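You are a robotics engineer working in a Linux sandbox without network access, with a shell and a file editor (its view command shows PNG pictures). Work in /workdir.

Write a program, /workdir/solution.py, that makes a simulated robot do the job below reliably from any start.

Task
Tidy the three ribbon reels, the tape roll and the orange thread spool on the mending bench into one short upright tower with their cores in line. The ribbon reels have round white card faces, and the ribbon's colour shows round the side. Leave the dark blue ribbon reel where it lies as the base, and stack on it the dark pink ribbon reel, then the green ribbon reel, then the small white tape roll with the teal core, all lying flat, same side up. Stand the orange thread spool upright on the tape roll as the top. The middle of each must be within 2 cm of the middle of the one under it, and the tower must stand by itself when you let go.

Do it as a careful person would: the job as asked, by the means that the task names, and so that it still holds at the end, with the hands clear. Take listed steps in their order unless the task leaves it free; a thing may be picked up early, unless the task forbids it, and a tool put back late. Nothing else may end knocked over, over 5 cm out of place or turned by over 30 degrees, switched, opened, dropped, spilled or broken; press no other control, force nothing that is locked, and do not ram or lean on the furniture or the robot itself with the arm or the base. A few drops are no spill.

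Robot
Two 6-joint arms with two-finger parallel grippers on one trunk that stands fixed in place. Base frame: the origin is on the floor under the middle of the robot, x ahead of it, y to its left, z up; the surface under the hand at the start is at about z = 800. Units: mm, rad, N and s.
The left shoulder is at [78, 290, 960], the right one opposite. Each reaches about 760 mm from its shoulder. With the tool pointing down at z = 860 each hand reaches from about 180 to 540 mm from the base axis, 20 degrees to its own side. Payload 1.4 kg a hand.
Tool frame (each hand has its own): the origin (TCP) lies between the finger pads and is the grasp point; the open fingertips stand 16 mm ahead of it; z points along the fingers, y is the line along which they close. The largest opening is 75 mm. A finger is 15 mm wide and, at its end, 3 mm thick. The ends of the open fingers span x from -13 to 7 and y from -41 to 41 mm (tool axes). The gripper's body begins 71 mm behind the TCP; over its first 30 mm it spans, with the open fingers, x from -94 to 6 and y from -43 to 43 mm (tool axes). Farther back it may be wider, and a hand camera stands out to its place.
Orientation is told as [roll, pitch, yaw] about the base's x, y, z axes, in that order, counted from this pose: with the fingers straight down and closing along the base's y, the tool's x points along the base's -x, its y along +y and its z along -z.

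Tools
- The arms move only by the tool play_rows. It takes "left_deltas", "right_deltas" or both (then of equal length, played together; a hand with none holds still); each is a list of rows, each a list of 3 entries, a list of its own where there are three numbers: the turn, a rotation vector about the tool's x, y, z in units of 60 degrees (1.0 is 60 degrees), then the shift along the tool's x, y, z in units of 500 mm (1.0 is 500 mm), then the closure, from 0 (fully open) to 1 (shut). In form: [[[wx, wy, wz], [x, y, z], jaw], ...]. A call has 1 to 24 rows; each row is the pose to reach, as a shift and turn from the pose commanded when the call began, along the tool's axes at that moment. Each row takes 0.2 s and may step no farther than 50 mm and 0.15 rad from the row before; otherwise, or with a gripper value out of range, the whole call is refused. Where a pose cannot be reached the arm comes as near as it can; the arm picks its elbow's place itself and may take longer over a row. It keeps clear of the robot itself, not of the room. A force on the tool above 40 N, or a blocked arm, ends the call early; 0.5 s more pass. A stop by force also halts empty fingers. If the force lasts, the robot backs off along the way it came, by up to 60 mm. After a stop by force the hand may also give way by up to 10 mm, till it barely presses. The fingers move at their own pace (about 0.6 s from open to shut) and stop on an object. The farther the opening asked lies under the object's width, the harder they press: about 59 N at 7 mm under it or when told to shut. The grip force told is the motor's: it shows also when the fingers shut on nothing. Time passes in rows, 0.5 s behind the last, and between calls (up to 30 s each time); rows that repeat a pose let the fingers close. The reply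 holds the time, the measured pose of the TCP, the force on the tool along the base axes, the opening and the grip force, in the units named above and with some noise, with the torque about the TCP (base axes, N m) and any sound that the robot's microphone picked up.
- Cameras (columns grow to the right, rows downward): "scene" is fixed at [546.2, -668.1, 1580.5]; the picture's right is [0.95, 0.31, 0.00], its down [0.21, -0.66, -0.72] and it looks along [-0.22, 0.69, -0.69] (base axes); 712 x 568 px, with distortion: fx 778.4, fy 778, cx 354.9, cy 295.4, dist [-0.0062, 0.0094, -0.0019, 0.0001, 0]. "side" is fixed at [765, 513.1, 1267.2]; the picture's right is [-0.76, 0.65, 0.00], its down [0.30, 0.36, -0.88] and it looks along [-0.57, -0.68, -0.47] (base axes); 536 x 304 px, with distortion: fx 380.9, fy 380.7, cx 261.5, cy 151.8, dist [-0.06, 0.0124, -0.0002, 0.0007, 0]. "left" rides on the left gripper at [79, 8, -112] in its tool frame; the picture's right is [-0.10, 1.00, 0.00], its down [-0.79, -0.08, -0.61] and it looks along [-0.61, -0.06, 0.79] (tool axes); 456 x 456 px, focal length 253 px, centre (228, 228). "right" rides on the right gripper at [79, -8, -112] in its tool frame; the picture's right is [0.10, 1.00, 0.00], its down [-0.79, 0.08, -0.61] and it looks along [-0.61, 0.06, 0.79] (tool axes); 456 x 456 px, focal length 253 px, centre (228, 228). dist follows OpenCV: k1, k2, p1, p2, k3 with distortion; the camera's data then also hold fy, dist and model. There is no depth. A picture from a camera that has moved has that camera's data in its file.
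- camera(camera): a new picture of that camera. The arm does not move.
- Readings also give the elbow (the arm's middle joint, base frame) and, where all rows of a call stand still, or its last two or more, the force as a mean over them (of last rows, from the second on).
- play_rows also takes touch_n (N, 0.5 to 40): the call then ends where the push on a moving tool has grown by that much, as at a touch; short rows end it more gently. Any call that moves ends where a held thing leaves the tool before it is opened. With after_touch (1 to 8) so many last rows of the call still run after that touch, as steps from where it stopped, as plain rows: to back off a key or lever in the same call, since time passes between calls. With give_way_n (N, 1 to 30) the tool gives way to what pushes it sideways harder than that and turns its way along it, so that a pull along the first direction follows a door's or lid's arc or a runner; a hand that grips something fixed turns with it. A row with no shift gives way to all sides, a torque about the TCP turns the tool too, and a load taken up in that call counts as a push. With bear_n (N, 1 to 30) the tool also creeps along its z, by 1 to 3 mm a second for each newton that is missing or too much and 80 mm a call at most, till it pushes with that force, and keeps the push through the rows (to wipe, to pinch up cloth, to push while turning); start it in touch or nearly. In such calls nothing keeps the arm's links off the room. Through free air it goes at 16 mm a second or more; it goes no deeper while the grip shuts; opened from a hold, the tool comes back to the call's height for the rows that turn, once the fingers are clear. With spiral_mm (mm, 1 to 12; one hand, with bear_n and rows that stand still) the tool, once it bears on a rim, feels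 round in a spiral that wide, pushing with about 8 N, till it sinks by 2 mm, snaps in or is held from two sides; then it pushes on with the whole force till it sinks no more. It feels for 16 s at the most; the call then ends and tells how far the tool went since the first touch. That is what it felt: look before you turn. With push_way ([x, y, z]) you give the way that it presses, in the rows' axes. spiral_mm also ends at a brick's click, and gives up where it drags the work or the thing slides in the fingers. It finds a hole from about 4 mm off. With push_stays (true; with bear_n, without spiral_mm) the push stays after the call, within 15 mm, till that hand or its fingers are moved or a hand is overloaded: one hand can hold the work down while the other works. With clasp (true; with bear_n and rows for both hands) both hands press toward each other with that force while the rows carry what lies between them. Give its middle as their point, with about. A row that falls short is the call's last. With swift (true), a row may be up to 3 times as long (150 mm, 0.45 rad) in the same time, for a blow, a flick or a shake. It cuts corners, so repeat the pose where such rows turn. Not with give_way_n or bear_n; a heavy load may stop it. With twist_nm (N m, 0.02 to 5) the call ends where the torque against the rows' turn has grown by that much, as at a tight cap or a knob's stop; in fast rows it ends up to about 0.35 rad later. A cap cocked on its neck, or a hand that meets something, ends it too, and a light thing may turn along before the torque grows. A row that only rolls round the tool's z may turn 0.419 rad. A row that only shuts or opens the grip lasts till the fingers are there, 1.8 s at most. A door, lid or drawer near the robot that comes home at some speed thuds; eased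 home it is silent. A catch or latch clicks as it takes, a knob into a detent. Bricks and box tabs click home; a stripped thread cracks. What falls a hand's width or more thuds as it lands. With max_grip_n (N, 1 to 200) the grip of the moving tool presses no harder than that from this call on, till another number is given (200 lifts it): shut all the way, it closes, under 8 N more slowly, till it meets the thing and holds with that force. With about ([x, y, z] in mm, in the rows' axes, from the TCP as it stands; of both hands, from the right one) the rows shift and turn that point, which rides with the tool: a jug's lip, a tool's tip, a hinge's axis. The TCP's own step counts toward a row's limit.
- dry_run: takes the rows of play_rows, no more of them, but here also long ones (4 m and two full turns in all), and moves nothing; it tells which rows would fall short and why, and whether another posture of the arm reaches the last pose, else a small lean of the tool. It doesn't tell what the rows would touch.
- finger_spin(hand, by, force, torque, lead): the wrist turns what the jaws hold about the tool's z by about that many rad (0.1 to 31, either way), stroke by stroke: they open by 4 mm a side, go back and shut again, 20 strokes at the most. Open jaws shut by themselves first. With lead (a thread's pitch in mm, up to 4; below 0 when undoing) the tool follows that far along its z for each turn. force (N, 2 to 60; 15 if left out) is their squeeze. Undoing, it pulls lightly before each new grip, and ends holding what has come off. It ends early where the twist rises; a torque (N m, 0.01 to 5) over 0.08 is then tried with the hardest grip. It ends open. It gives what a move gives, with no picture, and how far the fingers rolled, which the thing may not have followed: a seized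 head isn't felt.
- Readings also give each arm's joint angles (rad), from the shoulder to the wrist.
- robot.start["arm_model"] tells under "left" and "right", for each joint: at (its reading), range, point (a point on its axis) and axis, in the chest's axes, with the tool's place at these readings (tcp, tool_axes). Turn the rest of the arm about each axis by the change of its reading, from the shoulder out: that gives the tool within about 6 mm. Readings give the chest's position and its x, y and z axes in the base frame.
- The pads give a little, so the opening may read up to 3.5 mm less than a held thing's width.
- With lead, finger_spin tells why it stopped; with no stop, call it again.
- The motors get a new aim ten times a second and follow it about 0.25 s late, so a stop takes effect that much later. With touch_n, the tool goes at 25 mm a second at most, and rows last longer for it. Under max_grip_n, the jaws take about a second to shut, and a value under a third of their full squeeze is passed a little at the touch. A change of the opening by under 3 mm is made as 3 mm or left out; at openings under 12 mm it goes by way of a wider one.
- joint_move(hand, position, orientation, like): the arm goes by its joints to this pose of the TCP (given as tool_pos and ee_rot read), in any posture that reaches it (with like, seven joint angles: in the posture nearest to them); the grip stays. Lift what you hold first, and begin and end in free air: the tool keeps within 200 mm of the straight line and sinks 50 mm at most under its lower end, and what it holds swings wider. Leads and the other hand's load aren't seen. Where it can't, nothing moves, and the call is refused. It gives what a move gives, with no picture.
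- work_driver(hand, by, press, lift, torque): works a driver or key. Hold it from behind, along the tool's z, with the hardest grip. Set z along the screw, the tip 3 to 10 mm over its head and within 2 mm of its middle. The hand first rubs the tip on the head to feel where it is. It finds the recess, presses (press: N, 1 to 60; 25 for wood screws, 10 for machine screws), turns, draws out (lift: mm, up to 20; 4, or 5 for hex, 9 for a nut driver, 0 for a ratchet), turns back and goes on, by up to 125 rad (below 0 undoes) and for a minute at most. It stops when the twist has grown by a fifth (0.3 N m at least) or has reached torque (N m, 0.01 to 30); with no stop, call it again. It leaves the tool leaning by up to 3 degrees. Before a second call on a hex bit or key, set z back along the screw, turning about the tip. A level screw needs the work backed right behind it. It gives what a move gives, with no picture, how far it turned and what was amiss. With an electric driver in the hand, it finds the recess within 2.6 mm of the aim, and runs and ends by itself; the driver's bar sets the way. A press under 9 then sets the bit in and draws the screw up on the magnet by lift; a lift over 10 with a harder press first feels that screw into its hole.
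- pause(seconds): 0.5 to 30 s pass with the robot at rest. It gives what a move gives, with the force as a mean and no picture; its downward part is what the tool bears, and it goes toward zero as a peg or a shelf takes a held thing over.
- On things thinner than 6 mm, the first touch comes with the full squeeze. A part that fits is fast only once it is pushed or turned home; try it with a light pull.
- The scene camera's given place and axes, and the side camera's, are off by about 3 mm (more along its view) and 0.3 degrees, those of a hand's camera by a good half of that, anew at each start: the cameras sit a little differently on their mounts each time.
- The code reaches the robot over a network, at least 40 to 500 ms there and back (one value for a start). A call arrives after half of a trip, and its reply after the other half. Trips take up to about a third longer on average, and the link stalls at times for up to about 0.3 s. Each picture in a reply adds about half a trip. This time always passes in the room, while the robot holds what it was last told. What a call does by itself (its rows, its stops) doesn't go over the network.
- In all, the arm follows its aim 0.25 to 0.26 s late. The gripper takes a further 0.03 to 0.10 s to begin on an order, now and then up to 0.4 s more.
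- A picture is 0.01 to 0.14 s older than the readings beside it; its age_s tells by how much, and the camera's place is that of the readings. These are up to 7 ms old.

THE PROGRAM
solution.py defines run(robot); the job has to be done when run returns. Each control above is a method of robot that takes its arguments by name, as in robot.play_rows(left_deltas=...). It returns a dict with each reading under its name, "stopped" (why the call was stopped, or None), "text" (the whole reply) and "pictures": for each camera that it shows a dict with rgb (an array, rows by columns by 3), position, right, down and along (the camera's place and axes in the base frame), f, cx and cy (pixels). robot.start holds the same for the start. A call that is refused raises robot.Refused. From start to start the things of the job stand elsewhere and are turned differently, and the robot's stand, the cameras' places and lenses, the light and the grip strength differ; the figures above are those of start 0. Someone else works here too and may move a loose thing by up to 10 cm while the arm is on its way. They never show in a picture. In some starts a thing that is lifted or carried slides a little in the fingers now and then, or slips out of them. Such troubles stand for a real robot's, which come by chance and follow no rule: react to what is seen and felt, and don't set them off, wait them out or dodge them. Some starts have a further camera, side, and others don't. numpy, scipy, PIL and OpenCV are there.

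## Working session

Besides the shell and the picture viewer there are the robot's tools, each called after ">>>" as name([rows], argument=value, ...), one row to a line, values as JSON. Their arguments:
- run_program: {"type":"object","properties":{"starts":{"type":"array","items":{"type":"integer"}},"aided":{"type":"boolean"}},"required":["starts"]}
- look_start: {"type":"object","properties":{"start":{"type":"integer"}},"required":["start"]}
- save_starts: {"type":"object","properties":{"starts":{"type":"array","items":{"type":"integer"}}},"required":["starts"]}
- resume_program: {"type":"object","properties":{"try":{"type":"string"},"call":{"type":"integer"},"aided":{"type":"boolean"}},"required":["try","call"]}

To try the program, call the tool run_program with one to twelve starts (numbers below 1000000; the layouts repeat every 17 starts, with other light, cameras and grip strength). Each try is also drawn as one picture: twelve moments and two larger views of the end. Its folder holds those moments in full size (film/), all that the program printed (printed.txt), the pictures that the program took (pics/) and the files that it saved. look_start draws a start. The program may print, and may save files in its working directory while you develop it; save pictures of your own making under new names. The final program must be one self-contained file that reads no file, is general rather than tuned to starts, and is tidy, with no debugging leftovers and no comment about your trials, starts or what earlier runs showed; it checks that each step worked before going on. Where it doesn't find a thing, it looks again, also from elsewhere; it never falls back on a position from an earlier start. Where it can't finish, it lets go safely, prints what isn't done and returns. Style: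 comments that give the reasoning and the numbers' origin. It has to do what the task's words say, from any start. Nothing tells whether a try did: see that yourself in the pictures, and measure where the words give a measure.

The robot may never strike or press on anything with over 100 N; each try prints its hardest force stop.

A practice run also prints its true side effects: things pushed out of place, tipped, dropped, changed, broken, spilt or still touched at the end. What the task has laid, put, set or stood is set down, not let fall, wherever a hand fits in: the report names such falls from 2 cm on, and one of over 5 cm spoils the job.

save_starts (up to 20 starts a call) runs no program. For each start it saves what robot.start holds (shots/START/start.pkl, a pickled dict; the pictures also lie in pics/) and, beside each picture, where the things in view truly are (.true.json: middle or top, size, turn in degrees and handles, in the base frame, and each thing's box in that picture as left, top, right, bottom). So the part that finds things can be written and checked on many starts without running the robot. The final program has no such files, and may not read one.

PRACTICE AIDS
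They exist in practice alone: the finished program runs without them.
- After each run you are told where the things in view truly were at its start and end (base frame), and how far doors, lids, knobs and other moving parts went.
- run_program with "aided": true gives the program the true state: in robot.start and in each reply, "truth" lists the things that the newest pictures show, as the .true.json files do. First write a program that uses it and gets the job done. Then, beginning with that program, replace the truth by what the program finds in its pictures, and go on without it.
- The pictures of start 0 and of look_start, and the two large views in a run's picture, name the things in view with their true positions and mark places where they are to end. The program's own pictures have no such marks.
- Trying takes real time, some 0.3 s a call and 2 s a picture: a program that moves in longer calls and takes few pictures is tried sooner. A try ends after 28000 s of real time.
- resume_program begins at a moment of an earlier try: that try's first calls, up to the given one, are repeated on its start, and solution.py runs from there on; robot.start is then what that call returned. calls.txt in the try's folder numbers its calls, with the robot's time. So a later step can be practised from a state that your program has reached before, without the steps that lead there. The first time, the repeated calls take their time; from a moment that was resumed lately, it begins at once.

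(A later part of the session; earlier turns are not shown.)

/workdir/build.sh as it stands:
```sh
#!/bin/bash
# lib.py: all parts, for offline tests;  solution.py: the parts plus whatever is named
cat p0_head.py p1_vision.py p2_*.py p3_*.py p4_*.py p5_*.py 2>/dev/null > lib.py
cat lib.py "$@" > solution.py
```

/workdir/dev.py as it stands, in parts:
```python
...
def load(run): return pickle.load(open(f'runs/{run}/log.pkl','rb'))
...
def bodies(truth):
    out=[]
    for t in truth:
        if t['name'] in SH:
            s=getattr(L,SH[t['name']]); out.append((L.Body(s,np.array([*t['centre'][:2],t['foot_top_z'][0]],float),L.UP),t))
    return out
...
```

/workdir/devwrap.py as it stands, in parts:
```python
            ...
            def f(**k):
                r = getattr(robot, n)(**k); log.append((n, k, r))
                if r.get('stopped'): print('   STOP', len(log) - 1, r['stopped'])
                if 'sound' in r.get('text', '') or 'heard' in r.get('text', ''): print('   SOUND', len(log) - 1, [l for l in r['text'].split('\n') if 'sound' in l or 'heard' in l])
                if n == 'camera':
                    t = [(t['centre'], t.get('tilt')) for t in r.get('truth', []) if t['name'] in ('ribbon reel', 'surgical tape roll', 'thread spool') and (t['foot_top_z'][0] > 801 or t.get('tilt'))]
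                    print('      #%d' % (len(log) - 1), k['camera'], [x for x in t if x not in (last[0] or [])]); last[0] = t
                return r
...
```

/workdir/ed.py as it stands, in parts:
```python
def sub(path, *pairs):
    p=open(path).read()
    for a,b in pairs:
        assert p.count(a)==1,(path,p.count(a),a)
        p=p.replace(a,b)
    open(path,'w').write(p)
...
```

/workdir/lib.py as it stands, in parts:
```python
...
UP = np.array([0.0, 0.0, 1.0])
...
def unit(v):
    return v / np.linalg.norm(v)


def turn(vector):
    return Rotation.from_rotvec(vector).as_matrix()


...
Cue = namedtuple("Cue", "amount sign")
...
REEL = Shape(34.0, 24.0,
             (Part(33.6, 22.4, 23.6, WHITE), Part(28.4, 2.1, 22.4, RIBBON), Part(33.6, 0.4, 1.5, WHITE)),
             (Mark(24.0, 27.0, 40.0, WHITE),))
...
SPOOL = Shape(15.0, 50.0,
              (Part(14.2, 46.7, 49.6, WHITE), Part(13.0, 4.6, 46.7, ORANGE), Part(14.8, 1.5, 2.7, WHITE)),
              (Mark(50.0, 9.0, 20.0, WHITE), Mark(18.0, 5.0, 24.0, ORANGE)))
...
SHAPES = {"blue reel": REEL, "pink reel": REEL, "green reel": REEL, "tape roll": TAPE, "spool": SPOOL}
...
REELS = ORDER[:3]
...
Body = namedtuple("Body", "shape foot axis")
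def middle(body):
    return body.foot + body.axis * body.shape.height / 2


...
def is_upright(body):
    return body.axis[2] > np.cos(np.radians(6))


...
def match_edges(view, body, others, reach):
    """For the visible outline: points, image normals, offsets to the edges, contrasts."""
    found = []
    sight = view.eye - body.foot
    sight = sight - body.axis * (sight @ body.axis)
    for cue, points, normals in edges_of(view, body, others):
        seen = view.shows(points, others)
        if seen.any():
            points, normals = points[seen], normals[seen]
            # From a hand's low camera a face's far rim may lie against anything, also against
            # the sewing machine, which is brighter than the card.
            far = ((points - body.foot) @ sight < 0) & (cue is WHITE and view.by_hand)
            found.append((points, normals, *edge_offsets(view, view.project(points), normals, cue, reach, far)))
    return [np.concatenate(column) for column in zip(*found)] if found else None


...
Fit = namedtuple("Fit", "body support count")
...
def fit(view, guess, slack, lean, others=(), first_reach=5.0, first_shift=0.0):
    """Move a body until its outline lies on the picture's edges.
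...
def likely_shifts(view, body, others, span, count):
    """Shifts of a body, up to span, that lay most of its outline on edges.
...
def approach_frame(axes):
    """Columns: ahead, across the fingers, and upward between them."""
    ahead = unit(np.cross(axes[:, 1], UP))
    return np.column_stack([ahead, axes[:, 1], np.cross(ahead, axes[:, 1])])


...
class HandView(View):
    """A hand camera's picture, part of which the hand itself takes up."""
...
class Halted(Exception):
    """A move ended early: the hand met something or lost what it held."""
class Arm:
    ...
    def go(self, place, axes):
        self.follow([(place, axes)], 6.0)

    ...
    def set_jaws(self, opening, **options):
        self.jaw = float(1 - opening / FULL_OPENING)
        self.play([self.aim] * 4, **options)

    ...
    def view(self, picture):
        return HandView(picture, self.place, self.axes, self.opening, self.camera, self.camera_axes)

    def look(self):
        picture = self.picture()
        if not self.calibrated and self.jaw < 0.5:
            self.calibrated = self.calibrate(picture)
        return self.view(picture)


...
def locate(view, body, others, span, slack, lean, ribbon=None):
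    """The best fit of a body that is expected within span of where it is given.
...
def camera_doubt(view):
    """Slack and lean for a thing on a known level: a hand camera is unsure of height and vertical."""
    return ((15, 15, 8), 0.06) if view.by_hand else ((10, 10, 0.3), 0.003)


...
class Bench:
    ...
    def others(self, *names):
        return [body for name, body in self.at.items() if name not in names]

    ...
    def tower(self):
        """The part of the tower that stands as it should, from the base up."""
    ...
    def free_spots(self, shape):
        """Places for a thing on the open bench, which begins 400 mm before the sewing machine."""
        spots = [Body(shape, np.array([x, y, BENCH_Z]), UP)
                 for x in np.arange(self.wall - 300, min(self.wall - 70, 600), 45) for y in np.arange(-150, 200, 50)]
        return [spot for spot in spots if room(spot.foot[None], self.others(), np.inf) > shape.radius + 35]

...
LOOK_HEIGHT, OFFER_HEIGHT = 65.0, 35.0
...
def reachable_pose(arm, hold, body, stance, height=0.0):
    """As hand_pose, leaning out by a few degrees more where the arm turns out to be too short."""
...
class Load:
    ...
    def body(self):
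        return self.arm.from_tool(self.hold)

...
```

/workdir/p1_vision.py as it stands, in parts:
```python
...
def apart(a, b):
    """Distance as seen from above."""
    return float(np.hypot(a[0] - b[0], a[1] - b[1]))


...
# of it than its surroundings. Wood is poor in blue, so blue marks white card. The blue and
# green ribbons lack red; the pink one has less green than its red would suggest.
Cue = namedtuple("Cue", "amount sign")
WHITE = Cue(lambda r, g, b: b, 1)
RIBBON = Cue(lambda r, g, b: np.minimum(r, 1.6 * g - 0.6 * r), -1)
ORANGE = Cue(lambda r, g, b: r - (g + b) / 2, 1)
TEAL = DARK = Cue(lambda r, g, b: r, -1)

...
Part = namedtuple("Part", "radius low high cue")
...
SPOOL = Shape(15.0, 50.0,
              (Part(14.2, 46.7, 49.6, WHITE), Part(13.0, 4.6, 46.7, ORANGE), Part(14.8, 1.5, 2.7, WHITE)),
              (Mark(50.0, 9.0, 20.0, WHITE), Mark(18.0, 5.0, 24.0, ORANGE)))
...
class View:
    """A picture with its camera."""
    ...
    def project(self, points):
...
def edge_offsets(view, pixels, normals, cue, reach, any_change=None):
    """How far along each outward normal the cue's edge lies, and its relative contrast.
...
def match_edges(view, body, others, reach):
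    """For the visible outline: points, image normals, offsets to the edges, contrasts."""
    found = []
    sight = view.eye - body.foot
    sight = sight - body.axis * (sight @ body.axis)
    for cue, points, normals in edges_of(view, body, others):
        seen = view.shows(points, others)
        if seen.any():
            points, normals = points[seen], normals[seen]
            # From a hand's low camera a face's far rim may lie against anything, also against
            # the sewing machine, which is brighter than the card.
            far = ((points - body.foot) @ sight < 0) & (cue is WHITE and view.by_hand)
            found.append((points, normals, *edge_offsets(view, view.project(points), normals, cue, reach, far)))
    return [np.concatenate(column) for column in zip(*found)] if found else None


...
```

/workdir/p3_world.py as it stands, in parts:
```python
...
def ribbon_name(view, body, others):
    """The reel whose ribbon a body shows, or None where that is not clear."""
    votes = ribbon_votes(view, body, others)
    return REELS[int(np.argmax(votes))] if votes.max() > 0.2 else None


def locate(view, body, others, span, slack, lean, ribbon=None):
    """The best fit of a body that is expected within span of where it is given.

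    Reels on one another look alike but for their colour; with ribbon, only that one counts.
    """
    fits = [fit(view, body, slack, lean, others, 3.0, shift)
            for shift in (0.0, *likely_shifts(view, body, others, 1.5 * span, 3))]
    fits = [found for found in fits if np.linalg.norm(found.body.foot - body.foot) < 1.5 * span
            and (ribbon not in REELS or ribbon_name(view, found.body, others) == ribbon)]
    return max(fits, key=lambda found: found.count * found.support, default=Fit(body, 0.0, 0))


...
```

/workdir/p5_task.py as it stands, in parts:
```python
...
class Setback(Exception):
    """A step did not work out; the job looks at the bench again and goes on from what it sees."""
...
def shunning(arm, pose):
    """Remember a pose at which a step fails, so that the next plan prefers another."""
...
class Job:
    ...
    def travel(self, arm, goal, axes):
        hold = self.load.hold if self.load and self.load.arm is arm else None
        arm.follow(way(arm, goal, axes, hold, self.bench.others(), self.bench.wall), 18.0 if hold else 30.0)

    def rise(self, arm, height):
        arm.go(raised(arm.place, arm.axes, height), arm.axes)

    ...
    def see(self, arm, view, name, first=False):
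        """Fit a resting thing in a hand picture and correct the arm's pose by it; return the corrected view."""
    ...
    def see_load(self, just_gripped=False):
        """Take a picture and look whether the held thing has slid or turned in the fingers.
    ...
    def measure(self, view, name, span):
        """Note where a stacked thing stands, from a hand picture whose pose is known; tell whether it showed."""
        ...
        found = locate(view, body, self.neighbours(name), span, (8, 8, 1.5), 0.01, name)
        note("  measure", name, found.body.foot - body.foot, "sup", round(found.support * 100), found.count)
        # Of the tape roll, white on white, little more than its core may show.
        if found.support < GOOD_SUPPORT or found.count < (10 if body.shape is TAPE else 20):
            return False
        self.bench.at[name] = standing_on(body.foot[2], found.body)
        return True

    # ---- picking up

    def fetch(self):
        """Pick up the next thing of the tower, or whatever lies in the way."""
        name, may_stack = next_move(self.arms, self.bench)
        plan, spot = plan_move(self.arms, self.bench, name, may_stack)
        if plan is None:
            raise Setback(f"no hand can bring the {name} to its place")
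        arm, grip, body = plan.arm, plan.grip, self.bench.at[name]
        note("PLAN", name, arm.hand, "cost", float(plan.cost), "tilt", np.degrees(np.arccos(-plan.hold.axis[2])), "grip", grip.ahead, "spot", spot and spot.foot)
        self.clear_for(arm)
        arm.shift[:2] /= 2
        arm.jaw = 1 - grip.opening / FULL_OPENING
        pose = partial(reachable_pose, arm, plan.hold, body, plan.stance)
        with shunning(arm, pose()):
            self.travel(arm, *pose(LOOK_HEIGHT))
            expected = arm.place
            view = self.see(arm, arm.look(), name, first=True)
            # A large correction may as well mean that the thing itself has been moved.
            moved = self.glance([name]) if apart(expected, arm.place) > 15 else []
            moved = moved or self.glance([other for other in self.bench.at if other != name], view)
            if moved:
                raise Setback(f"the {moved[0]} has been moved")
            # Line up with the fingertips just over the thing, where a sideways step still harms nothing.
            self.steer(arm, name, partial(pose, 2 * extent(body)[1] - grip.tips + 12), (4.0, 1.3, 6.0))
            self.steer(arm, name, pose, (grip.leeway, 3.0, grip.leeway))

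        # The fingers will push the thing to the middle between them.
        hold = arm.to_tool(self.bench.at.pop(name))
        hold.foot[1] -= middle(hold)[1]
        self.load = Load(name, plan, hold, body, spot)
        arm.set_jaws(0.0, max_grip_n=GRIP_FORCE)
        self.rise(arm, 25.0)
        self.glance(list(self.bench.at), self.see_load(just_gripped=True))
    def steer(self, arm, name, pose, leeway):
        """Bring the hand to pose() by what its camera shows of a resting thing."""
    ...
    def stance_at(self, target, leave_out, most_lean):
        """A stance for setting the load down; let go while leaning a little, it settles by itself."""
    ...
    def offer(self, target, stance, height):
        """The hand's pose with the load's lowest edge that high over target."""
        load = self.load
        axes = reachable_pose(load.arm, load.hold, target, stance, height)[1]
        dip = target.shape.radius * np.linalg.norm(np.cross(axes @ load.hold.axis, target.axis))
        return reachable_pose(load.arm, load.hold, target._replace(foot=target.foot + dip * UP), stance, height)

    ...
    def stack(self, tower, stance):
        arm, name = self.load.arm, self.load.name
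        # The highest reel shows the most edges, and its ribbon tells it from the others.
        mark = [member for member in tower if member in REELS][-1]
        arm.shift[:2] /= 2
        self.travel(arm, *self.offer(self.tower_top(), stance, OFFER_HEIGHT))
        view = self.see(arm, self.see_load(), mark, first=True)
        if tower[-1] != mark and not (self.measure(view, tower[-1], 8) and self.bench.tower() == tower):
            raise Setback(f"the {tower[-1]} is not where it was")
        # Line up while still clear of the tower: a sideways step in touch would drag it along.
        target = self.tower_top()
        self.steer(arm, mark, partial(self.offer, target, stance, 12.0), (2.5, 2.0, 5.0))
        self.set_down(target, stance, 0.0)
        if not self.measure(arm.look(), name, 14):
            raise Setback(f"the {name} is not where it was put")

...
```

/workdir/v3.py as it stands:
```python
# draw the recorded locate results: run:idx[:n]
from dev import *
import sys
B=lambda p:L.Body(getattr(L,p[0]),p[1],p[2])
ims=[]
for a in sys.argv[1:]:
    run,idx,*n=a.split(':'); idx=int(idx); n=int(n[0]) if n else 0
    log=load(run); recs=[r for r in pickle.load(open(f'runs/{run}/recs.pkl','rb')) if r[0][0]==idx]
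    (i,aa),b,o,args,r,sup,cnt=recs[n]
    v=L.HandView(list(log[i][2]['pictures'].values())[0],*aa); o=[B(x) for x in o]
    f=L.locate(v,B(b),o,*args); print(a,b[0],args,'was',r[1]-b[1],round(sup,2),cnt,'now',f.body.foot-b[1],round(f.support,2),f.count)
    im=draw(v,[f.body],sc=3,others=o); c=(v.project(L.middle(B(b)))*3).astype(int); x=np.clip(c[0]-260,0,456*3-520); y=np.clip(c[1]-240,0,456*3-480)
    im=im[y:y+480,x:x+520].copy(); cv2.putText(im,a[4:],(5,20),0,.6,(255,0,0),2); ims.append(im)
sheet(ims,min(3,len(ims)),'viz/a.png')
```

```bash
cd /workdir && python3 v3.py 010_start64:77 010_start64:83 010_start64:87 010_start64:93 010_start64:122 010_start64:133 && cp viz/a.png viz/b.png && python3 - <<'E'
from dev import *
log=load('010_start64')
for i in range(120,143):
    n,k,r=log[i]
    print(i,n,k.get('camera'),r.get('right_tool_pos'),r.get('right_grip_width'),r.get('right_finger_force'),r.get('stopped'),[(t['name'][:8],t['centre'],t.get('tilt')) for t in r.get('truth',[]) if 'tape r' in t['name'] or (t['name']=='ribbon reel' and t['centre'][0]>600)])
E
cat dev.py
```

```text
010_start64:77 REEL (28, (15, 15, 5), 0.06, 'green reel') was [0.32 5.01 5.32] 0.58 62 now [0.32 5.01 5.32] 0.58 62
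010_start64:83 REEL (8, 4.0, 0.003, 'green reel') was [2.76 1.98 0.91] 0.53 46 now [2.76 1.98 0.91] 0.53 46
010_start64:87 REEL (8, 4.0, 0.003, 'green reel') was [0.44 0.33 1.51] 0.53 41 now [0.44 0.33 1.51] 0.53 41
010_start64:93 TAPE (14, (8, 8, 1.5), 0.01, 'tape roll') was [-5.29  6.86 -2.54] 0.74 37 now [-5.29  6.86 -2.54] 0.74 37
010_start64:122 TAPE (28, (15, 15, 5), 0.06, 'tape roll') was [ 2.09  1.39 -0.22] 1.0 48 now [ 2.09  1.39 -0.22] 1.0 48
010_start64:133 TAPE (8, 4.0, 0.003, 'tape roll') was [-0.21 -0.17  0.15] 0.85 46 now [-0.21 -0.17  0.15] 0.85 46
120 camera scene None None None None [('ribbon r', [640.0, 12.0, 836.0], 0), ('ribbon r', [641.0, 12.0, 812.0], 0), ('ribbon r', [641.0, 12.0, 860.0], 0), ('surgical', [632.0, 22.0, 878.0], 0)]
121 play_rows None [600.7, 7.4, 961.7] 62.3 0.1 None [('ribbon r', [640.0, 12.0, 836.0], 0), ('ribbon r', [641.0, 12.0, 812.0], 0), ('ribbon r', [641.0, 12.0, 860.0], 0), ('surgical', [632.0, 22.0, 878.0], 0)]
122 camera right None None None None [('ribbon r', [640.0, 12.0, 836.0], 0), ('ribbon r', [641.0, 12.0, 812.0], 0), ('ribbon r', [641.0, 12.0, 860.0], 0), ('surgical', [632.0, 22.0, 878.0], 0)]
123 camera scene None None None None [('ribbon r', [640.0, 12.0, 836.0], 0), ('ribbon r', [641.0, 12.0, 812.0], 0), ('ribbon r', [641.0, 12.0, 860.0], 0), ('surgical', [632.0, 22.0, 878.0], 0)]
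124 play_rows None [617.5, 18.1, 915.1] 62.3 0.0 None [('ribbon r', [640.0, 12.0, 836.0], 0), ('ribbon r', [641.0, 12.0, 812.0], 0), ('ribbon r', [641.0, 12.0, 860.0], 0), ('surgical', [632.0, 22.0, 878.0], 0)]
125 camera right None None None None [('ribbon r', [640.0, 12.0, 836.0], 0), ('ribbon r', [641.0, 12.0, 812.0], 0), ('ribbon r', [641.0, 12.0, 860.0], 0), ('surgical', [632.0, 22.0, 878.0], 0)]
126 play_rows None [624.8, 23.1, 901.7] 62.3 0.0 None [('ribbon r', [640.0, 12.0, 836.0], 0), ('ribbon r', [641.0, 12.0, 812.0], 0), ('ribbon r', [641.0, 12.0, 860.0], 0), ('surgical', [632.0, 22.0, 878.0], 0)]
127 camera right None None None None [('ribbon r', [640.0, 12.0, 836.0], 0), ('ribbon r', [641.0, 12.0, 812.0], 0), ('ribbon r', [641.0, 12.0, 860.0], 0), ('surgical', [632.0, 22.0, 878.0], 0)]
128 play_rows None [620.6, 21.8, 892.5] 62.3 0.0 None [('ribbon r', [640.0, 12.0, 836.0], 0), ('ribbon r', [641.0, 12.0, 812.0], 0), ('ribbon r', [641.0, 11.0, 860.0], 0), ('surgical', [632.0, 22.0, 878.0], 0)]
129 camera right None None None None [('ribbon r', [640.0, 12.0, 836.0], 0), ('ribbon r', [641.0, 12.0, 812.0], 0), ('ribbon r', [641.0, 12.0, 860.0], 0), ('surgical', [632.0, 22.0, 878.0], 0)]
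130 play_rows None [615.2, 19.1, 892.7] 62.3 0.0 None [('ribbon r', [640.0, 12.0, 836.0], 0), ('ribbon r', [641.0, 12.0, 812.0], 0), ('ribbon r', [641.0, 12.0, 860.0], 0), ('surgical', [632.0, 22.0, 878.0], 0)]
131 camera right None None None None [('ribbon r', [640.0, 12.0, 836.0], 0), ('ribbon r', [641.0, 12.0, 812.0], 0), ('ribbon r', [641.0, 12.0, 860.0], 0), ('surgical', [632.0, 22.0, 878.0], 0)]
132 play_rows None [615.5, 19.1, 898.7] 62.3 0.2 None [('ribbon r', [640.0, 12.0, 836.0], 0), ('ribbon r', [641.0, 12.0, 812.0], 0), ('ribbon r', [641.0, 12.0, 860.0], 0), ('surgical', [632.0, 22.0, 878.0], 0)]
133 camera right None None None None [('ribbon r', [640.0, 12.0, 836.0], 0), ('ribbon r', [641.0, 12.0, 812.0], 0), ('ribbon r', [641.0, 12.0, 860.0], 0), ('surgical', [632.0, 22.0, 878.0], 0)]
134 play_rows None [615.9, 19.3, 900.1] 0.0 0.3 None [('ribbon r', [641.0, 12.0, 836.0], 0), ('ribbon r', [641.0, 12.0, 812.0], 0), ('ribbon r', [641.0, 12.0, 860.0], 0), ('surgical', [647.0, 32.0, 878.0], 0)]
135 play_rows None [608.3, 15.3, 923.0] 0.0 0.1 None [('ribbon r', [641.0, 12.0, 836.0], 0), ('ribbon r', [641.0, 12.0, 812.0], 0), ('ribbon r', [641.0, 12.0, 860.0], 0), ('surgical', [647.0, 32.0, 878.0], 0)]
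136 play_rows None [601.9, 11.7, 935.1] 0.0 0.2 None [('ribbon r', [641.0, 12.0, 836.0], 0), ('ribbon r', [641.0, 12.0, 812.0], 0), ('ribbon r', [641.0, 12.0, 860.0], 0), ('surgical', [647.0, 32.0, 878.0], 0)]
137 play_rows None [587.6, 3.9, 979.3] 0.0 0.0 None [('ribbon r', [641.0, 12.0, 836.0], 0), ('ribbon r', [641.0, 12.0, 812.0], 0), ('ribbon r', [641.0, 12.0, 860.0], 0), ('surgical', [647.0, 32.0, 878.0], 0)]
138 play_rows None [394.8, -278.7, 976.7] 0.0 0.3 None [('ribbon r', [641.0, 12.0, 836.0], 0), ('ribbon r', [641.0, 12.0, 812.0], 0), ('ribbon r', [641.0, 12.0, 860.0], 0), ('surgical', [647.0, 32.0, 878.0], 0)]
139 play_rows None [286.7, -438.0, 976.0] 0.0 0.2 None [('ribbon r', [641.0, 12.0, 836.0], 0), ('ribbon r', [641.0, 12.0, 812.0], 0), ('ribbon r', [641.0, 12.0, 860.0], 0), ('surgical', [647.0, 32.0, 878.0], 0)]
140 joint_move None [286.9, -437.6, 975.8] 0.0 0.0 None [('ribbon r', [641.0, 12.0, 836.0], 0), ('ribbon r', [641.0, 12.0, 812.0], 0), ('ribbon r', [641.0, 12.0, 860.0], 0), ('surgical', [647.0, 32.0, 878.0], 0)]
141 camera scene None None None None [('ribbon r', [641.0, 12.0, 836.0], 0), ('ribbon r', [641.0, 12.0, 812.0], 0), ('ribbon r', [641.0, 12.0, 860.0], 0), ('surgical', [647.0, 32.0, 878.0], 0)]
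142 camera side None None None None [('ribbon r', [641.0, 12.0, 836.0], 0), ('ribbon r', [641.0, 12.0, 812.0], 0), ('ribbon r', [641.0, 12.0, 860.0], 0), ('surgical', [647.0, 32.0, 878.0], 0)]
import pickle,numpy as np,cv2
np.set_printoptions(precision=2,suppress=True,linewidth=200)
def load(run): return pickle.load(open(f'runs/{run}/log.pkl','rb'))
def pics(log,names=('left','right')):
    last=log[0][2]
    for n,k,r in log:
        if 'time_s' in r: last=r
        for c,p in r.get('pictures',{}).items():
            if c in names: yield c,p,last,r.get('truth')
def sheet(ims,cols,path,scale=1):
    ims=list(ims); h=max(i.shape[0] for i in ims); w=max(i.shape[1] for i in ims)
    ims=[cv2.copyMakeBorder(i,0,h-i.shape[0],0,w-i.shape[1],cv2.BORDER_CONSTANT) for i in ims]
    while len(ims)%cols: ims.append(np.zeros_like(ims[0]))
    a=np.vstack([np.hstack(ims[i:i+cols]) for i in range(0,len(ims),cols)])
    if scale!=1: a=cv2.resize(a,None,fx=scale,fy=scale,interpolation=cv2.INTER_CUBIC if scale>1 else cv2.INTER_AREA)
    cv2.imwrite(path,np.ascontiguousarray(a[:,:,::-1]))
import json,lib as L
SH={'ribbon reel':'REEL','surgical tape roll':'TAPE','thread spool':'SPOOL'}
def bodies(truth):
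    out=[]
    for t in truth:
        if t['name'] in SH:
            s=getattr(L,SH[t['name']]); out.append((L.Body(s,np.array([*t['centre'][:2],t['foot_top_z'][0]],float),L.UP),t))
    return out
def draw(view,bs,sc=2,img=None,col=(255,0,255),others=()):
    im=cv2.resize(np.clip(view.rgb,0,255).astype(np.uint8),None,fx=sc,fy=sc,interpolation=cv2.INTER_CUBIC) if img is None else img
    for b in bs:
        e=L.match_edges(view,b,others,2.)
        if e is None: continue
        for p,o,c in zip(view.project(e[0]),e[2],e[3]):
            cv2.circle(im,tuple(np.round((p+.5)*sc-.5).astype(int).tolist()),1,col if abs(o)<1 and c>.06 else (255,0,0),-1)
    return im
```

View /workdir/viz/b.png

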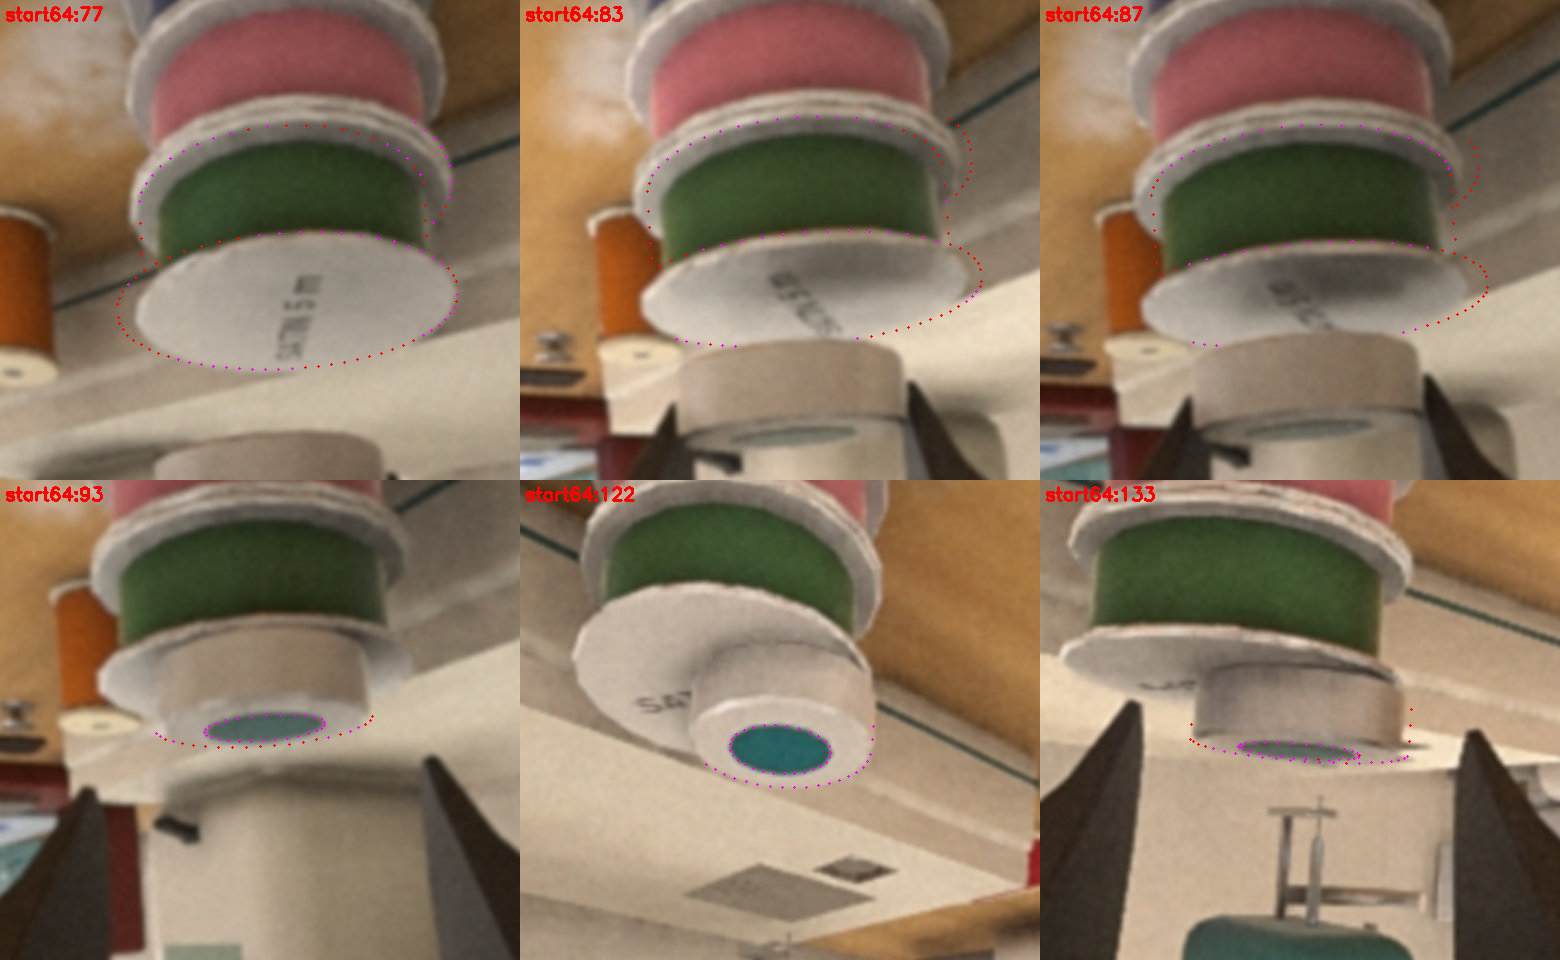

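```bash
cd /workdir && cat t11.py ed.py && python3 - <<'E'
from ed import *
sub('p3_world.py',('''    fits = [fit(view, body, slack, lean, others, 3.0, shift)
            for shift in (0.0, *likely_shifts(view, body, others, 1.5 * span, 3))]
    fits = [found for found in fits if np.linalg.norm(found.body.foot - body.foot) < 1.5 * span
            and (ribbon not in REELS or ribbon_name(view, found.body, others) == ribbon)]
    return max(fits, key=lambda found: found.count * found.support, default=Fit(body, 0.0, 0))
''','''    def best_of(shifts, best):
        fits = [fit(view, body, slack, lean, others, 3.0, shift) for shift in shifts]
        fits = [found for found in fits if np.linalg.norm(found.body.foot - body.foot) < 1.5 * span
                and (ribbon not in REELS or ribbon_name(view, found.body, others) == ribbon)]
        return max([best] + fits, key=lambda found: found.count * found.support)

    best = best_of([0.0, *likely_shifts(view, body, others, 1.5 * span, 3)], Fit(body, 0.0, 0))
    if view.by_hand and best.support < 0.9:
        # An outline of the wrong size may cling to one side of the thing: try it nearer and farther.
        sight = unit(middle(best.body) - view.eye)
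        aside = unit(np.cross(sight, UP))
        best = best_of([best.body.foot - body.foot + depth * sight + step * aside
                        for depth, step in product((-10, 10), (-2, 2))], best)
    return best
'''))
E
./build.sh devwrap.py && time python3 t11.py 010_start64 010_start60 010_start3003
```

```text
# replay every recorded hand locate with the present code
from dev import *
import sys,glob,time
from multiprocessing import Pool
B=lambda p:L.Body(getattr(L,p[0]),p[1],p[2])
def one(d):
    out=[];S=[]
    run=d[5:]; log=load(run); recs=pickle.load(open(f'{d}/recs.pkl','rb'))
    for k,((i,a),b,o,args,r,sup,cnt) in enumerate(recs):
        if args[0]==16 or (run=='008_start33' and i>39): continue
        pic=list(log[i][2]['pictures'].values())[0]
        v=L.HandView(pic,*a); t=time.process_time(); f=L.locate(v,B(b),[B(x) for x in o],*args)
        dd=np.linalg.norm(f.body.foot-r[1]); S.append((b[0]=='REEL',sup,f.support,time.process_time()-t))
        if (dd>2.5 and max(sup,f.support)>.6) or (sup>=.65)!=(f.support>=.65) or f.support<.72: out.append(' '.join(map(str,(run,i,b[0],args[0],args[3:],'old',(r[1]-b[1]).round(1),round(sup,2),cnt,'new',(f.body.foot-b[1]).round(1),round(f.support,2),f.count))))
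    return out,S
if __name__=='__main__':
    R=Pool(2).map(one,sorted(sum([glob.glob(f'runs/{a}*') for a in sys.argv[1:]],[])))
    for o,_ in R: [print(x) for x in o]
    S=np.array(sum([s for _,s in R],[])); m=S[:,0]>0
    print(len(S),'reel old',np.percentile(S[m,1],[1,5,25,50]),'new',np.percentile(S[m,2],[1,5,25,50]),'t',S[:,3].mean())
def sub(path, *pairs):
    p=open(path).read()
    for a,b in pairs:
        assert p.count(a)==1,(path,p.count(a),a)
        p=p.replace(a,b)
    open(path,'w').write(p)
def between(path,a,b,new):
    p=open(path).read(); i=p.index(a); j=p.index(b,i) if b else len(p)
    open(path,'w').write(p[:i]+new+p[j:])
010_start3003 86 SPOOL 8 (None,) old [ 6.9  0.4 -0.7] 0.56 46 new [ 6.9  0.4 -0.7] 0.57 47
010_start3003 88 SPOOL 8 (None,) old [ 0.2 -0.1  0.2] 0.57 47 new [ 0.2 -0.1  0.2] 0.57 47
010_start64 77 REEL 28 ('green reel',) old [0.3 5.  5.3] 0.58 62 new [12.6  0.1  0.9] 0.83 88
010_start64 81 REEL 28 ('green reel',) old [5.6 7.6 5. ] 0.73 72 new [15.6 -0.9  0.2] 0.89 96
010_start64 83 REEL 8 ('green reel',) old [2.8 2.  0.9] 0.53 46 new [2.8 2.  0.9] 0.53 46
010_start64 85 REEL 8 ('green reel',) old [ 1.3 -0.1 -1.4] 0.52 38 new [ 0.9 -1.9 -1.7] 0.59 39
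010_start64 87 REEL 8 ('green reel',) old [0.4 0.3 1.5] 0.53 41 new [0.4 0.4 1.6] 0.53 42
010_start64 104 SPOOL 8 (None,) old [ 7.7 -1.5 -1. ] 0.69 59 new [ 7.7 -1.5 -1. ] 0.69 59
010_start64 106 SPOOL 8 (None,) old [-0.9  0.6  0.5] 0.64 54 new [-6.5  0.1  2.3] 0.72 61
010_start64 125 TAPE 8 ('tape roll',) old [-2.2 -0.5  0.7] 0.7 38 new [-2.2 -0.5  0.7] 0.7 38
010_start64 148 TAPE 8 ('tape roll',) old [-1.1 -0.4  0.1] 0.67 37 new [-1.1 -0.4  0.1] 0.67 37
010_start64 160 REEL 8 ('green reel',) old [-0.6 -0.2  0.5] 0.69 74 new [-0.6 -0.2  0.5] 0.69 74
010_start64 165 TAPE 14 ('tape roll',) old [ 0.6 -0.8  0.6] 0.68 36 new [ 0.6 -0.8  0.6] 0.7 37
010_start64 174 SPOOL 8 (None,) old [ 4.8  2.8 -1.4] 0.68 58 new [ 4.6  2.6 -1.4] 0.71 60
156 reel old [0.53 0.71 0.93 0.98] new [0.53 0.74 0.93 0.98] t 0.15259375499999997
real	0m15.794s
user	0m24.661s
sys	0m0.352s
```

```bash
cd /workdir && python3 v3.py 010_start64:102 010_start64:104 010_start64:106 010_start3003:84 010_start3003:86 010_start64:174
```

```text
010_start64:102 SPOOL (8, 4.0, 0.003, None) was [ 0.15 -0.18 -0.36] 0.89 76 now [ 0.15 -0.17 -0.36] 0.91 77
010_start64:104 SPOOL (8, 4.0, 0.003, None) was [ 7.65 -1.54 -1.03] 0.69 59 now [ 7.65 -1.54 -1.03] 0.69 59
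010_start64:106 SPOOL (8, 4.0, 0.003, None) was [-0.94  0.58  0.52] 0.64 54 now [-6.46  0.13  2.29] 0.72 61
010_start3003:84 SPOOL (8, 4.0, 0.003, None) was [-0.1   0.16  0.44] 0.79 66 now [-0.08  0.15  0.43] 0.8 67
010_start3003:86 SPOOL (8, 4.0, 0.003, None) was [ 6.93  0.39 -0.67] 0.56 46 now [ 6.88  0.41 -0.67] 0.57 47
010_start64:174 SPOOL (8, 4.0, 0.003, None) was [ 4.79  2.76 -1.42] 0.68 58 now [ 4.61  2.59 -1.38] 0.71 60
```

View /workdir/viz/a.png

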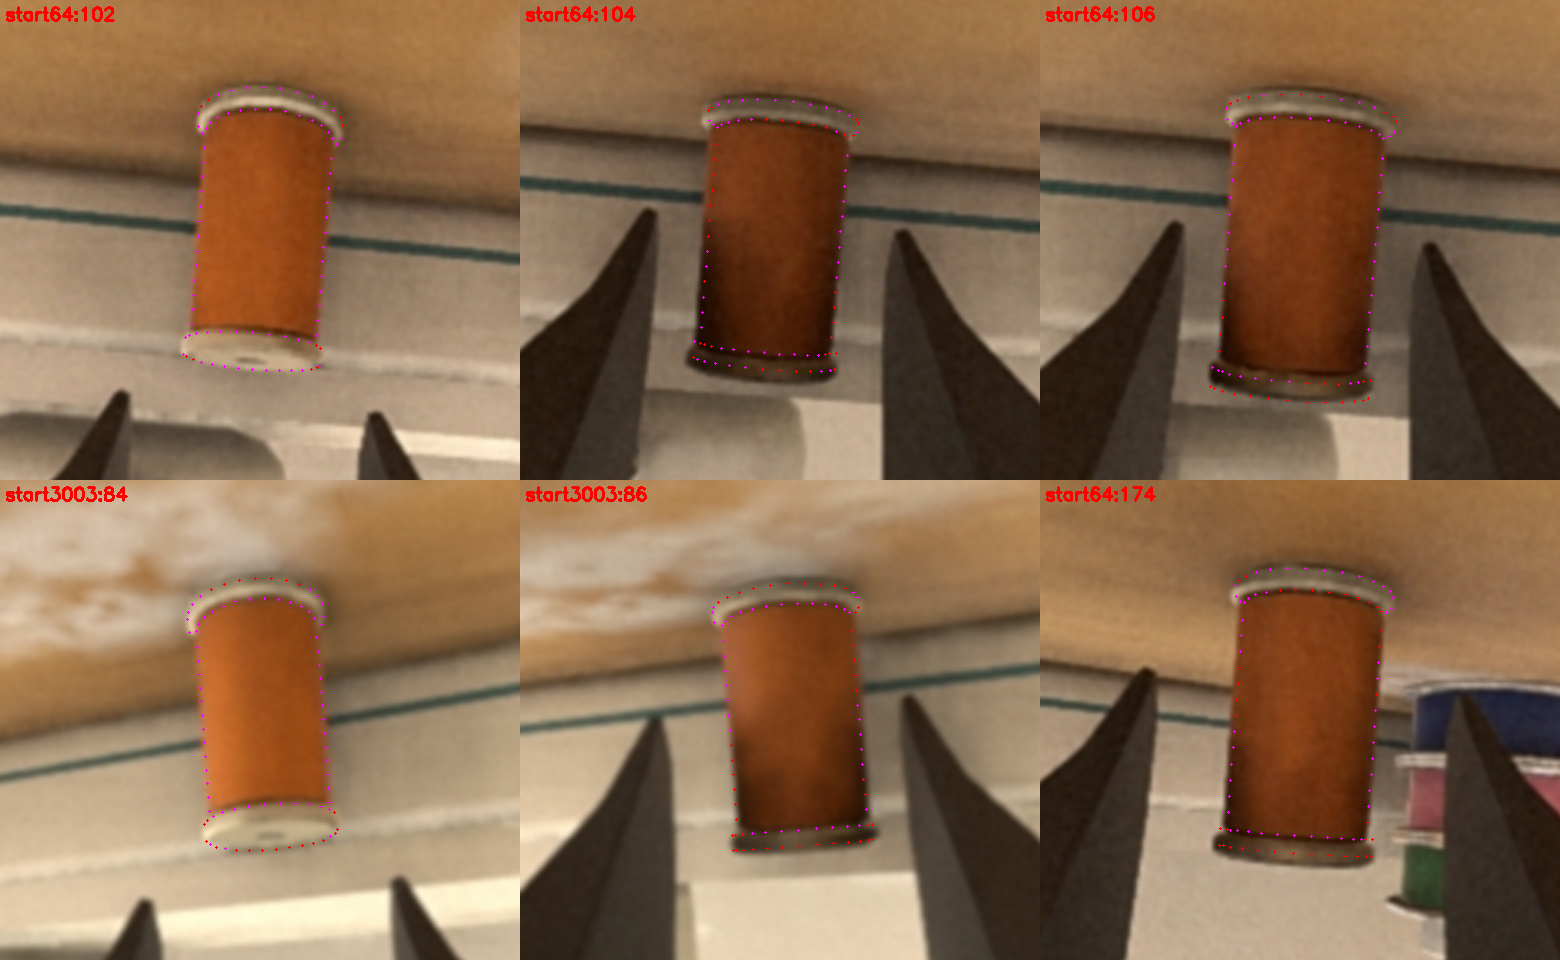

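```bash
cd /workdir && cat > t12.py <<'E'
# spool looks: support and consistency between consecutive looks, for variants of the cue
from dev import *
import sys,glob
from multiprocessing import Pool
from scipy.spatial.transform import Rotation as R
def setup(k,anyc):
    T=L.Cue(lambda r,g,b:b-k*r,-1) if k is not None else L.ORANGE
    S=L.SPOOL; parts=list(S.parts); parts[1]=parts[1]._replace(cue=T)
    L.SPOOL=S._replace(parts=tuple(parts)); L.SHAPES['spool']=L.SPOOL
    if anyc:
        import inspect
        src=inspect.getsource(L.match_edges).replace('((points - body.foot) @ sight < 0)','(((points - body.foot) @ sight < 0) | (body.shape is SPOOL))')
        exec(src,L.__dict__)
def one(var):
    setup(*var); B=lambda p:L.Body(getattr(L,p[0]),p[1],p[2])
    sups=[];jumps=[]
    for d in sorted(glob.glob('runs/010*')+glob.glob('runs/008*')):
        try: recs=pickle.load(open(f'{d}/recs.pkl','rb'))
        except: continue
        log=load(d[5:]); prev=None
        for (i,a),b,o,args,r,sup,cnt in recs:
            if b[0]!='SPOOL' or args[0] not in (8,28) or b[1][2]>801 or sup<.45: continue
            h=log[i][1]['camera']; last=[x[2] for x in log[:i] if h+'_tool_pos' in x[2]][-1]
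            v=L.HandView(log[i][2]['pictures'][h],*a); f=L.locate(v,B(b),[B(x) for x in o],*args)
            p=np.array(last[h+'_tool_pos']); A=R.from_euler('xyz',last[h+'_ee_rot']).as_matrix()@L.FINGERS_DOWN
            c=p+A@(a[1].T@(L.middle(f.body)-a[0])); sups.append(f.support)
            if args[0]==8 and prev is not None: jumps.append(np.linalg.norm(c-prev))
            prev=c
    return var,len(sups),np.percentile(sups,[0,5,25,50]),np.percentile(jumps,[50,75,90,100])
if __name__=='__main__':
    for r in Pool(2,maxtasksperchild=1).imap(one,[(None,0),(None,1),(.2,0),(.2,1),(.1,1),(.3,1)]): print(*r)
E
time python3 t12.py
```

```text
(None, 0) 86 [0.57 0.66 0.79 0.88] [1.63 2.91 4.11 7.68]
(None, 1) 86 [0.61 0.74 0.86 0.9 ] [1.51 2.76 3.88 6.57]
(0.2, 0) 86 [0.67 0.76 0.8  0.86] [1.59 3.41 4.64 5.92]
(0.2, 1) 86 [0.76 0.8  0.86 0.91] [1.71 3.12 4.37 6.61]
(0.1, 1) 86 [0.69 0.79 0.85 0.9 ] [1.81 3.28 4.63 7.3 ]
(0.3, 1) 86 [0.75 0.82 0.87 0.91] [1.45 2.93 4.12 5.95]
real	0m54.979s
user	1m41.846s
sys	0m2.023s
```

```bash
cd /workdir && python3 - <<'E'
from ed import *
sub('p1_vision.py',
('''# green ribbons lack red; the pink one has less green than its red would suggest.
''','''# green ribbons lack red; the pink one has less green than its red would suggest. The thread
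# has a quarter as much blue as red, less than anything round it, also in the hand's shadow.
'''),
('''ORANGE = Cue(lambda r, g, b: r - (g + b) / 2, 1)
''','''THREAD = Cue(lambda r, g, b: b - 0.25 * r, -1)
ORANGE = Cue(lambda r, g, b: r - (g + b) / 2, 1)
'''),
('Part(13.0, 4.6, 46.7, ORANGE)','Part(13.0, 4.6, 46.7, THREAD)'),
('''            # the sewing machine, which is brighter than the card.
            far = ((points - body.foot) @ sight < 0) & (cue is WHITE and view.by_hand)
            found.append((points, normals, *edge_offsets(view, view.project(points), normals, cue, reach, far)))
''','''            # the sewing machine, which is brighter than the card; and the hand shades the spool's ends.
            dim = (((points - body.foot) @ sight < 0) | (body.shape is SPOOL)) & (cue is WHITE and view.by_hand)
            found.append((points, normals, *edge_offsets(view, view.project(points), normals, cue, reach, dim)))
'''))
E
./build.sh devwrap.py; cat t6.py; cat > t13.py <<'E'
# fixed cameras: support and error of the spool's fit for both cues
from dev import *
import glob,sys
for cue in (L.ORANGE,L.THREAD):
    S=L.SPOOL; parts=list(S.parts); parts[1]=parts[1]._replace(cue=cue); L.SPOOL=S._replace(parts=tuple(parts))
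    res={'scene':[],'side':[]}
    for d in sorted(glob.glob('runs/010*')+glob.glob('runs/008*')+glob.glob('runs/007*')+glob.glob('runs/006*')):
        try: st=load(d[5:])[0][2]
        except: continue
        bs=bodies(st['truth']); sp=[b for b,t in bs if b.shape is L.SPOOL]
        if not sp: continue
        for c in res:
            v=L.View(st['pictures'][c]); o=[b for b,t in bs if b.shape is not L.SPOOL]
            f=L.locate(v,sp[0],o,16,*L.camera_doubt(v)); res[c].append((f.support,f.count,L.apart(f.body.foot,sp[0].foot)))
    for c in res: print(c,len(res[c]),np.percentile(res[c],[0,5,25,50,100],axis=0).T.round(2).tolist())
E
python3 t13.py
```

```text
from dev import *
import sys,time
class R:
    Refused=KeyError
    def __init__(s,st): s.start=st
for s in map(int,sys.argv[1:]):
    st=pickle.load(open(f'shots/{s}/start.pkl','rb'))
    B=bodies(json.load(open(f'shots/{s}/pics/000_scene.true.json'))['things'])
    j=L.Job(R(st)); b=j.bench; t0=time.time()
    views=[L.View(st["pictures"][c],e) for c,e in j.eyes.items()]; m=b.survey(views,L.ORDER)
    err=[round(L.apart(b.at[n].foot,B[i][0].foot)) for n,i in zip(L.ORDER,(1,0,2,3,4))]
    stay=[''.join('1' if b.seen_shift(v,n,8) is not None else '0' for n in L.ORDER) for v in views]
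    o=[]; t1=time.time()
    for _ in range(9):
        if b.tower()==L.ORDER: break
        n,may=L.next_move(j.arms,b); p,spot=L.plan_move(j.arms,b,n,may)
        if not p: o.append('NONE '+n); break
        o.append('%s %s c%d t%d g%d%s'%(n[0],p.arm.hand[0],p.cost,round(np.degrees(np.arccos(-p.hold.axis[2]))),p.grip.ahead,' ->%s'%spot.foot[:2] if spot else ''))
        b.at[n]=spot or L.Body(L.SHAPES[n],L.top(b.at[b.tower()[-1]]),L.UP)
    print(s,m,err,stay,round(b.wall),o,'%.1f %.1f'%(t1-t0,time.time()-t1))
scene 34 [[0.7, 0.75, 0.78, 0.87, 0.98], [51.0, 59.65, 63.0, 68.0, 80.0], [1.78, 2.26, 3.0, 5.24, 14.62]]
side 34 [[0.0, 0.45, 0.71, 0.8, 0.98], [0.0, 38.05, 56.0, 62.5, 84.0], [0.0, 1.09, 3.43, 7.28, 22.35]]
scene 34 [[0.76, 0.77, 0.84, 0.89, 0.98], [58.0, 59.65, 65.25, 71.0, 82.0], [1.48, 2.06, 3.1, 5.32, 14.75]]
side 34 [[0.0, 0.53, 0.78, 0.81, 0.97], [0.0, 43.55, 62.0, 67.0, 80.0], [0.0, 1.67, 3.2, 5.68, 17.56]]
```

```bash
cd /workdir && python3 - <<'E'
from ed import *
sub('p5_task.py',
('''    # ---- picking up
''','''    def take_bearings(self, arm, view, name):
        """Correct the arm's pose at a first look at a thing; return the corrected view and what to steer by.

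        That is the highest reel in its pile: a reel shows the most edges, and its ribbon tells which it is.
        """
        pile = self.bench.pile(name) if is_upright(self.bench.at[name]) else []
        mark = next((member for member in pile if member in REELS), name)
        view = self.see(arm, view, mark, first=True)
        if mark != name and not self.measure(view, name, 12):
            raise Setback(f"the {name} is not where it was")
        return view, mark

    # ---- picking up
'''),
('''        pose = partial(reachable_pose, arm, plan.hold, body, plan.stance)
        with shunning(arm, pose()):
            self.travel(arm, *pose(LOOK_HEIGHT))
            expected = arm.place
            view = self.see(arm, arm.look(), name, first=True)
''','''
        def pose(height=0.0):
            return reachable_pose(arm, plan.hold, self.bench.at[name], plan.stance, height)

        with shunning(arm, pose()):
            self.travel(arm, *pose(LOOK_HEIGHT))
            expected = arm.place
            view, mark = self.take_bearings(arm, arm.look(), name)
'''),
('self.steer(arm, name, partial(pose, 2 *','self.steer(arm, mark, partial(pose, 2 *'),
('self.steer(arm, name, pose, (grip.leeway','self.steer(arm, mark, pose, (grip.leeway'),
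('''        # The highest reel shows the most edges, and its ribbon tells it from the others.
        mark = [member for member in tower if member in REELS][-1]
''',''),
('''        view = self.see(arm, self.see_load(), mark, first=True)
        if tower[-1] != mark and not (self.measure(view, tower[-1], 8) and self.bench.tower() == tower):
            raise Setback(f"the {tower[-1]} is not where it was")
''','''        _, mark = self.take_bearings(arm, self.see_load(), tower[-1])
        if self.bench.tower() != tower:
            raise Setback(f"the {tower[-1]} is out of line")
'''),
)
E
cat > inject2.py <<'E'


# dev only: lay the spool on its side when it is first carried; some starts lose the side camera
_run2 = run
_deliver = Job.deliver
def run(robot):
    rng = np.random.default_rng(int(robot.start['pictures']['scene']['rgb'].sum()))
    if rng.random() < 0.4: robot.start['pictures'].pop('side', None)
    todo = [1]
    def deliver(s):
        if todo and s.load.name == 'spool':
            todo.pop(); arm = s.load.arm
            spots = s.bench.free_spots(REEL); spot = spots[rng.integers(len(spots))]
            spot = Body(SPOOL, spot.foot, UP)
            stance = s.stance_at(spot, (), 12)
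            if stance:
                s.travel(arm, *s.offer(spot, stance, 12.0))
                p, a = arm.place, arm.axes
                way_ = [-a[:, 1] * -0.8, approach_frame(a)[:, 0] * 0.7, -approach_frame(a)[:, 0] * 0.7][rng.integers(3)]
                arm.go(p + 6 * UP, turn(way_) @ a)
                print('INJECT', s.load.body.foot.round(), s.load.body.axis.round(2), 'cams', list(s.eyes))
                arm.set_jaws(75.0); s.rise(arm, 60); arm.set_jaws(0.0)
                raise Halted('injected')
        _deliver(s)
    Job.deliver = deliver
    _run2(robot)
E
./build.sh devwrap.py inject2.py && python3 -c "import solution"
```

```text
(no output)
```

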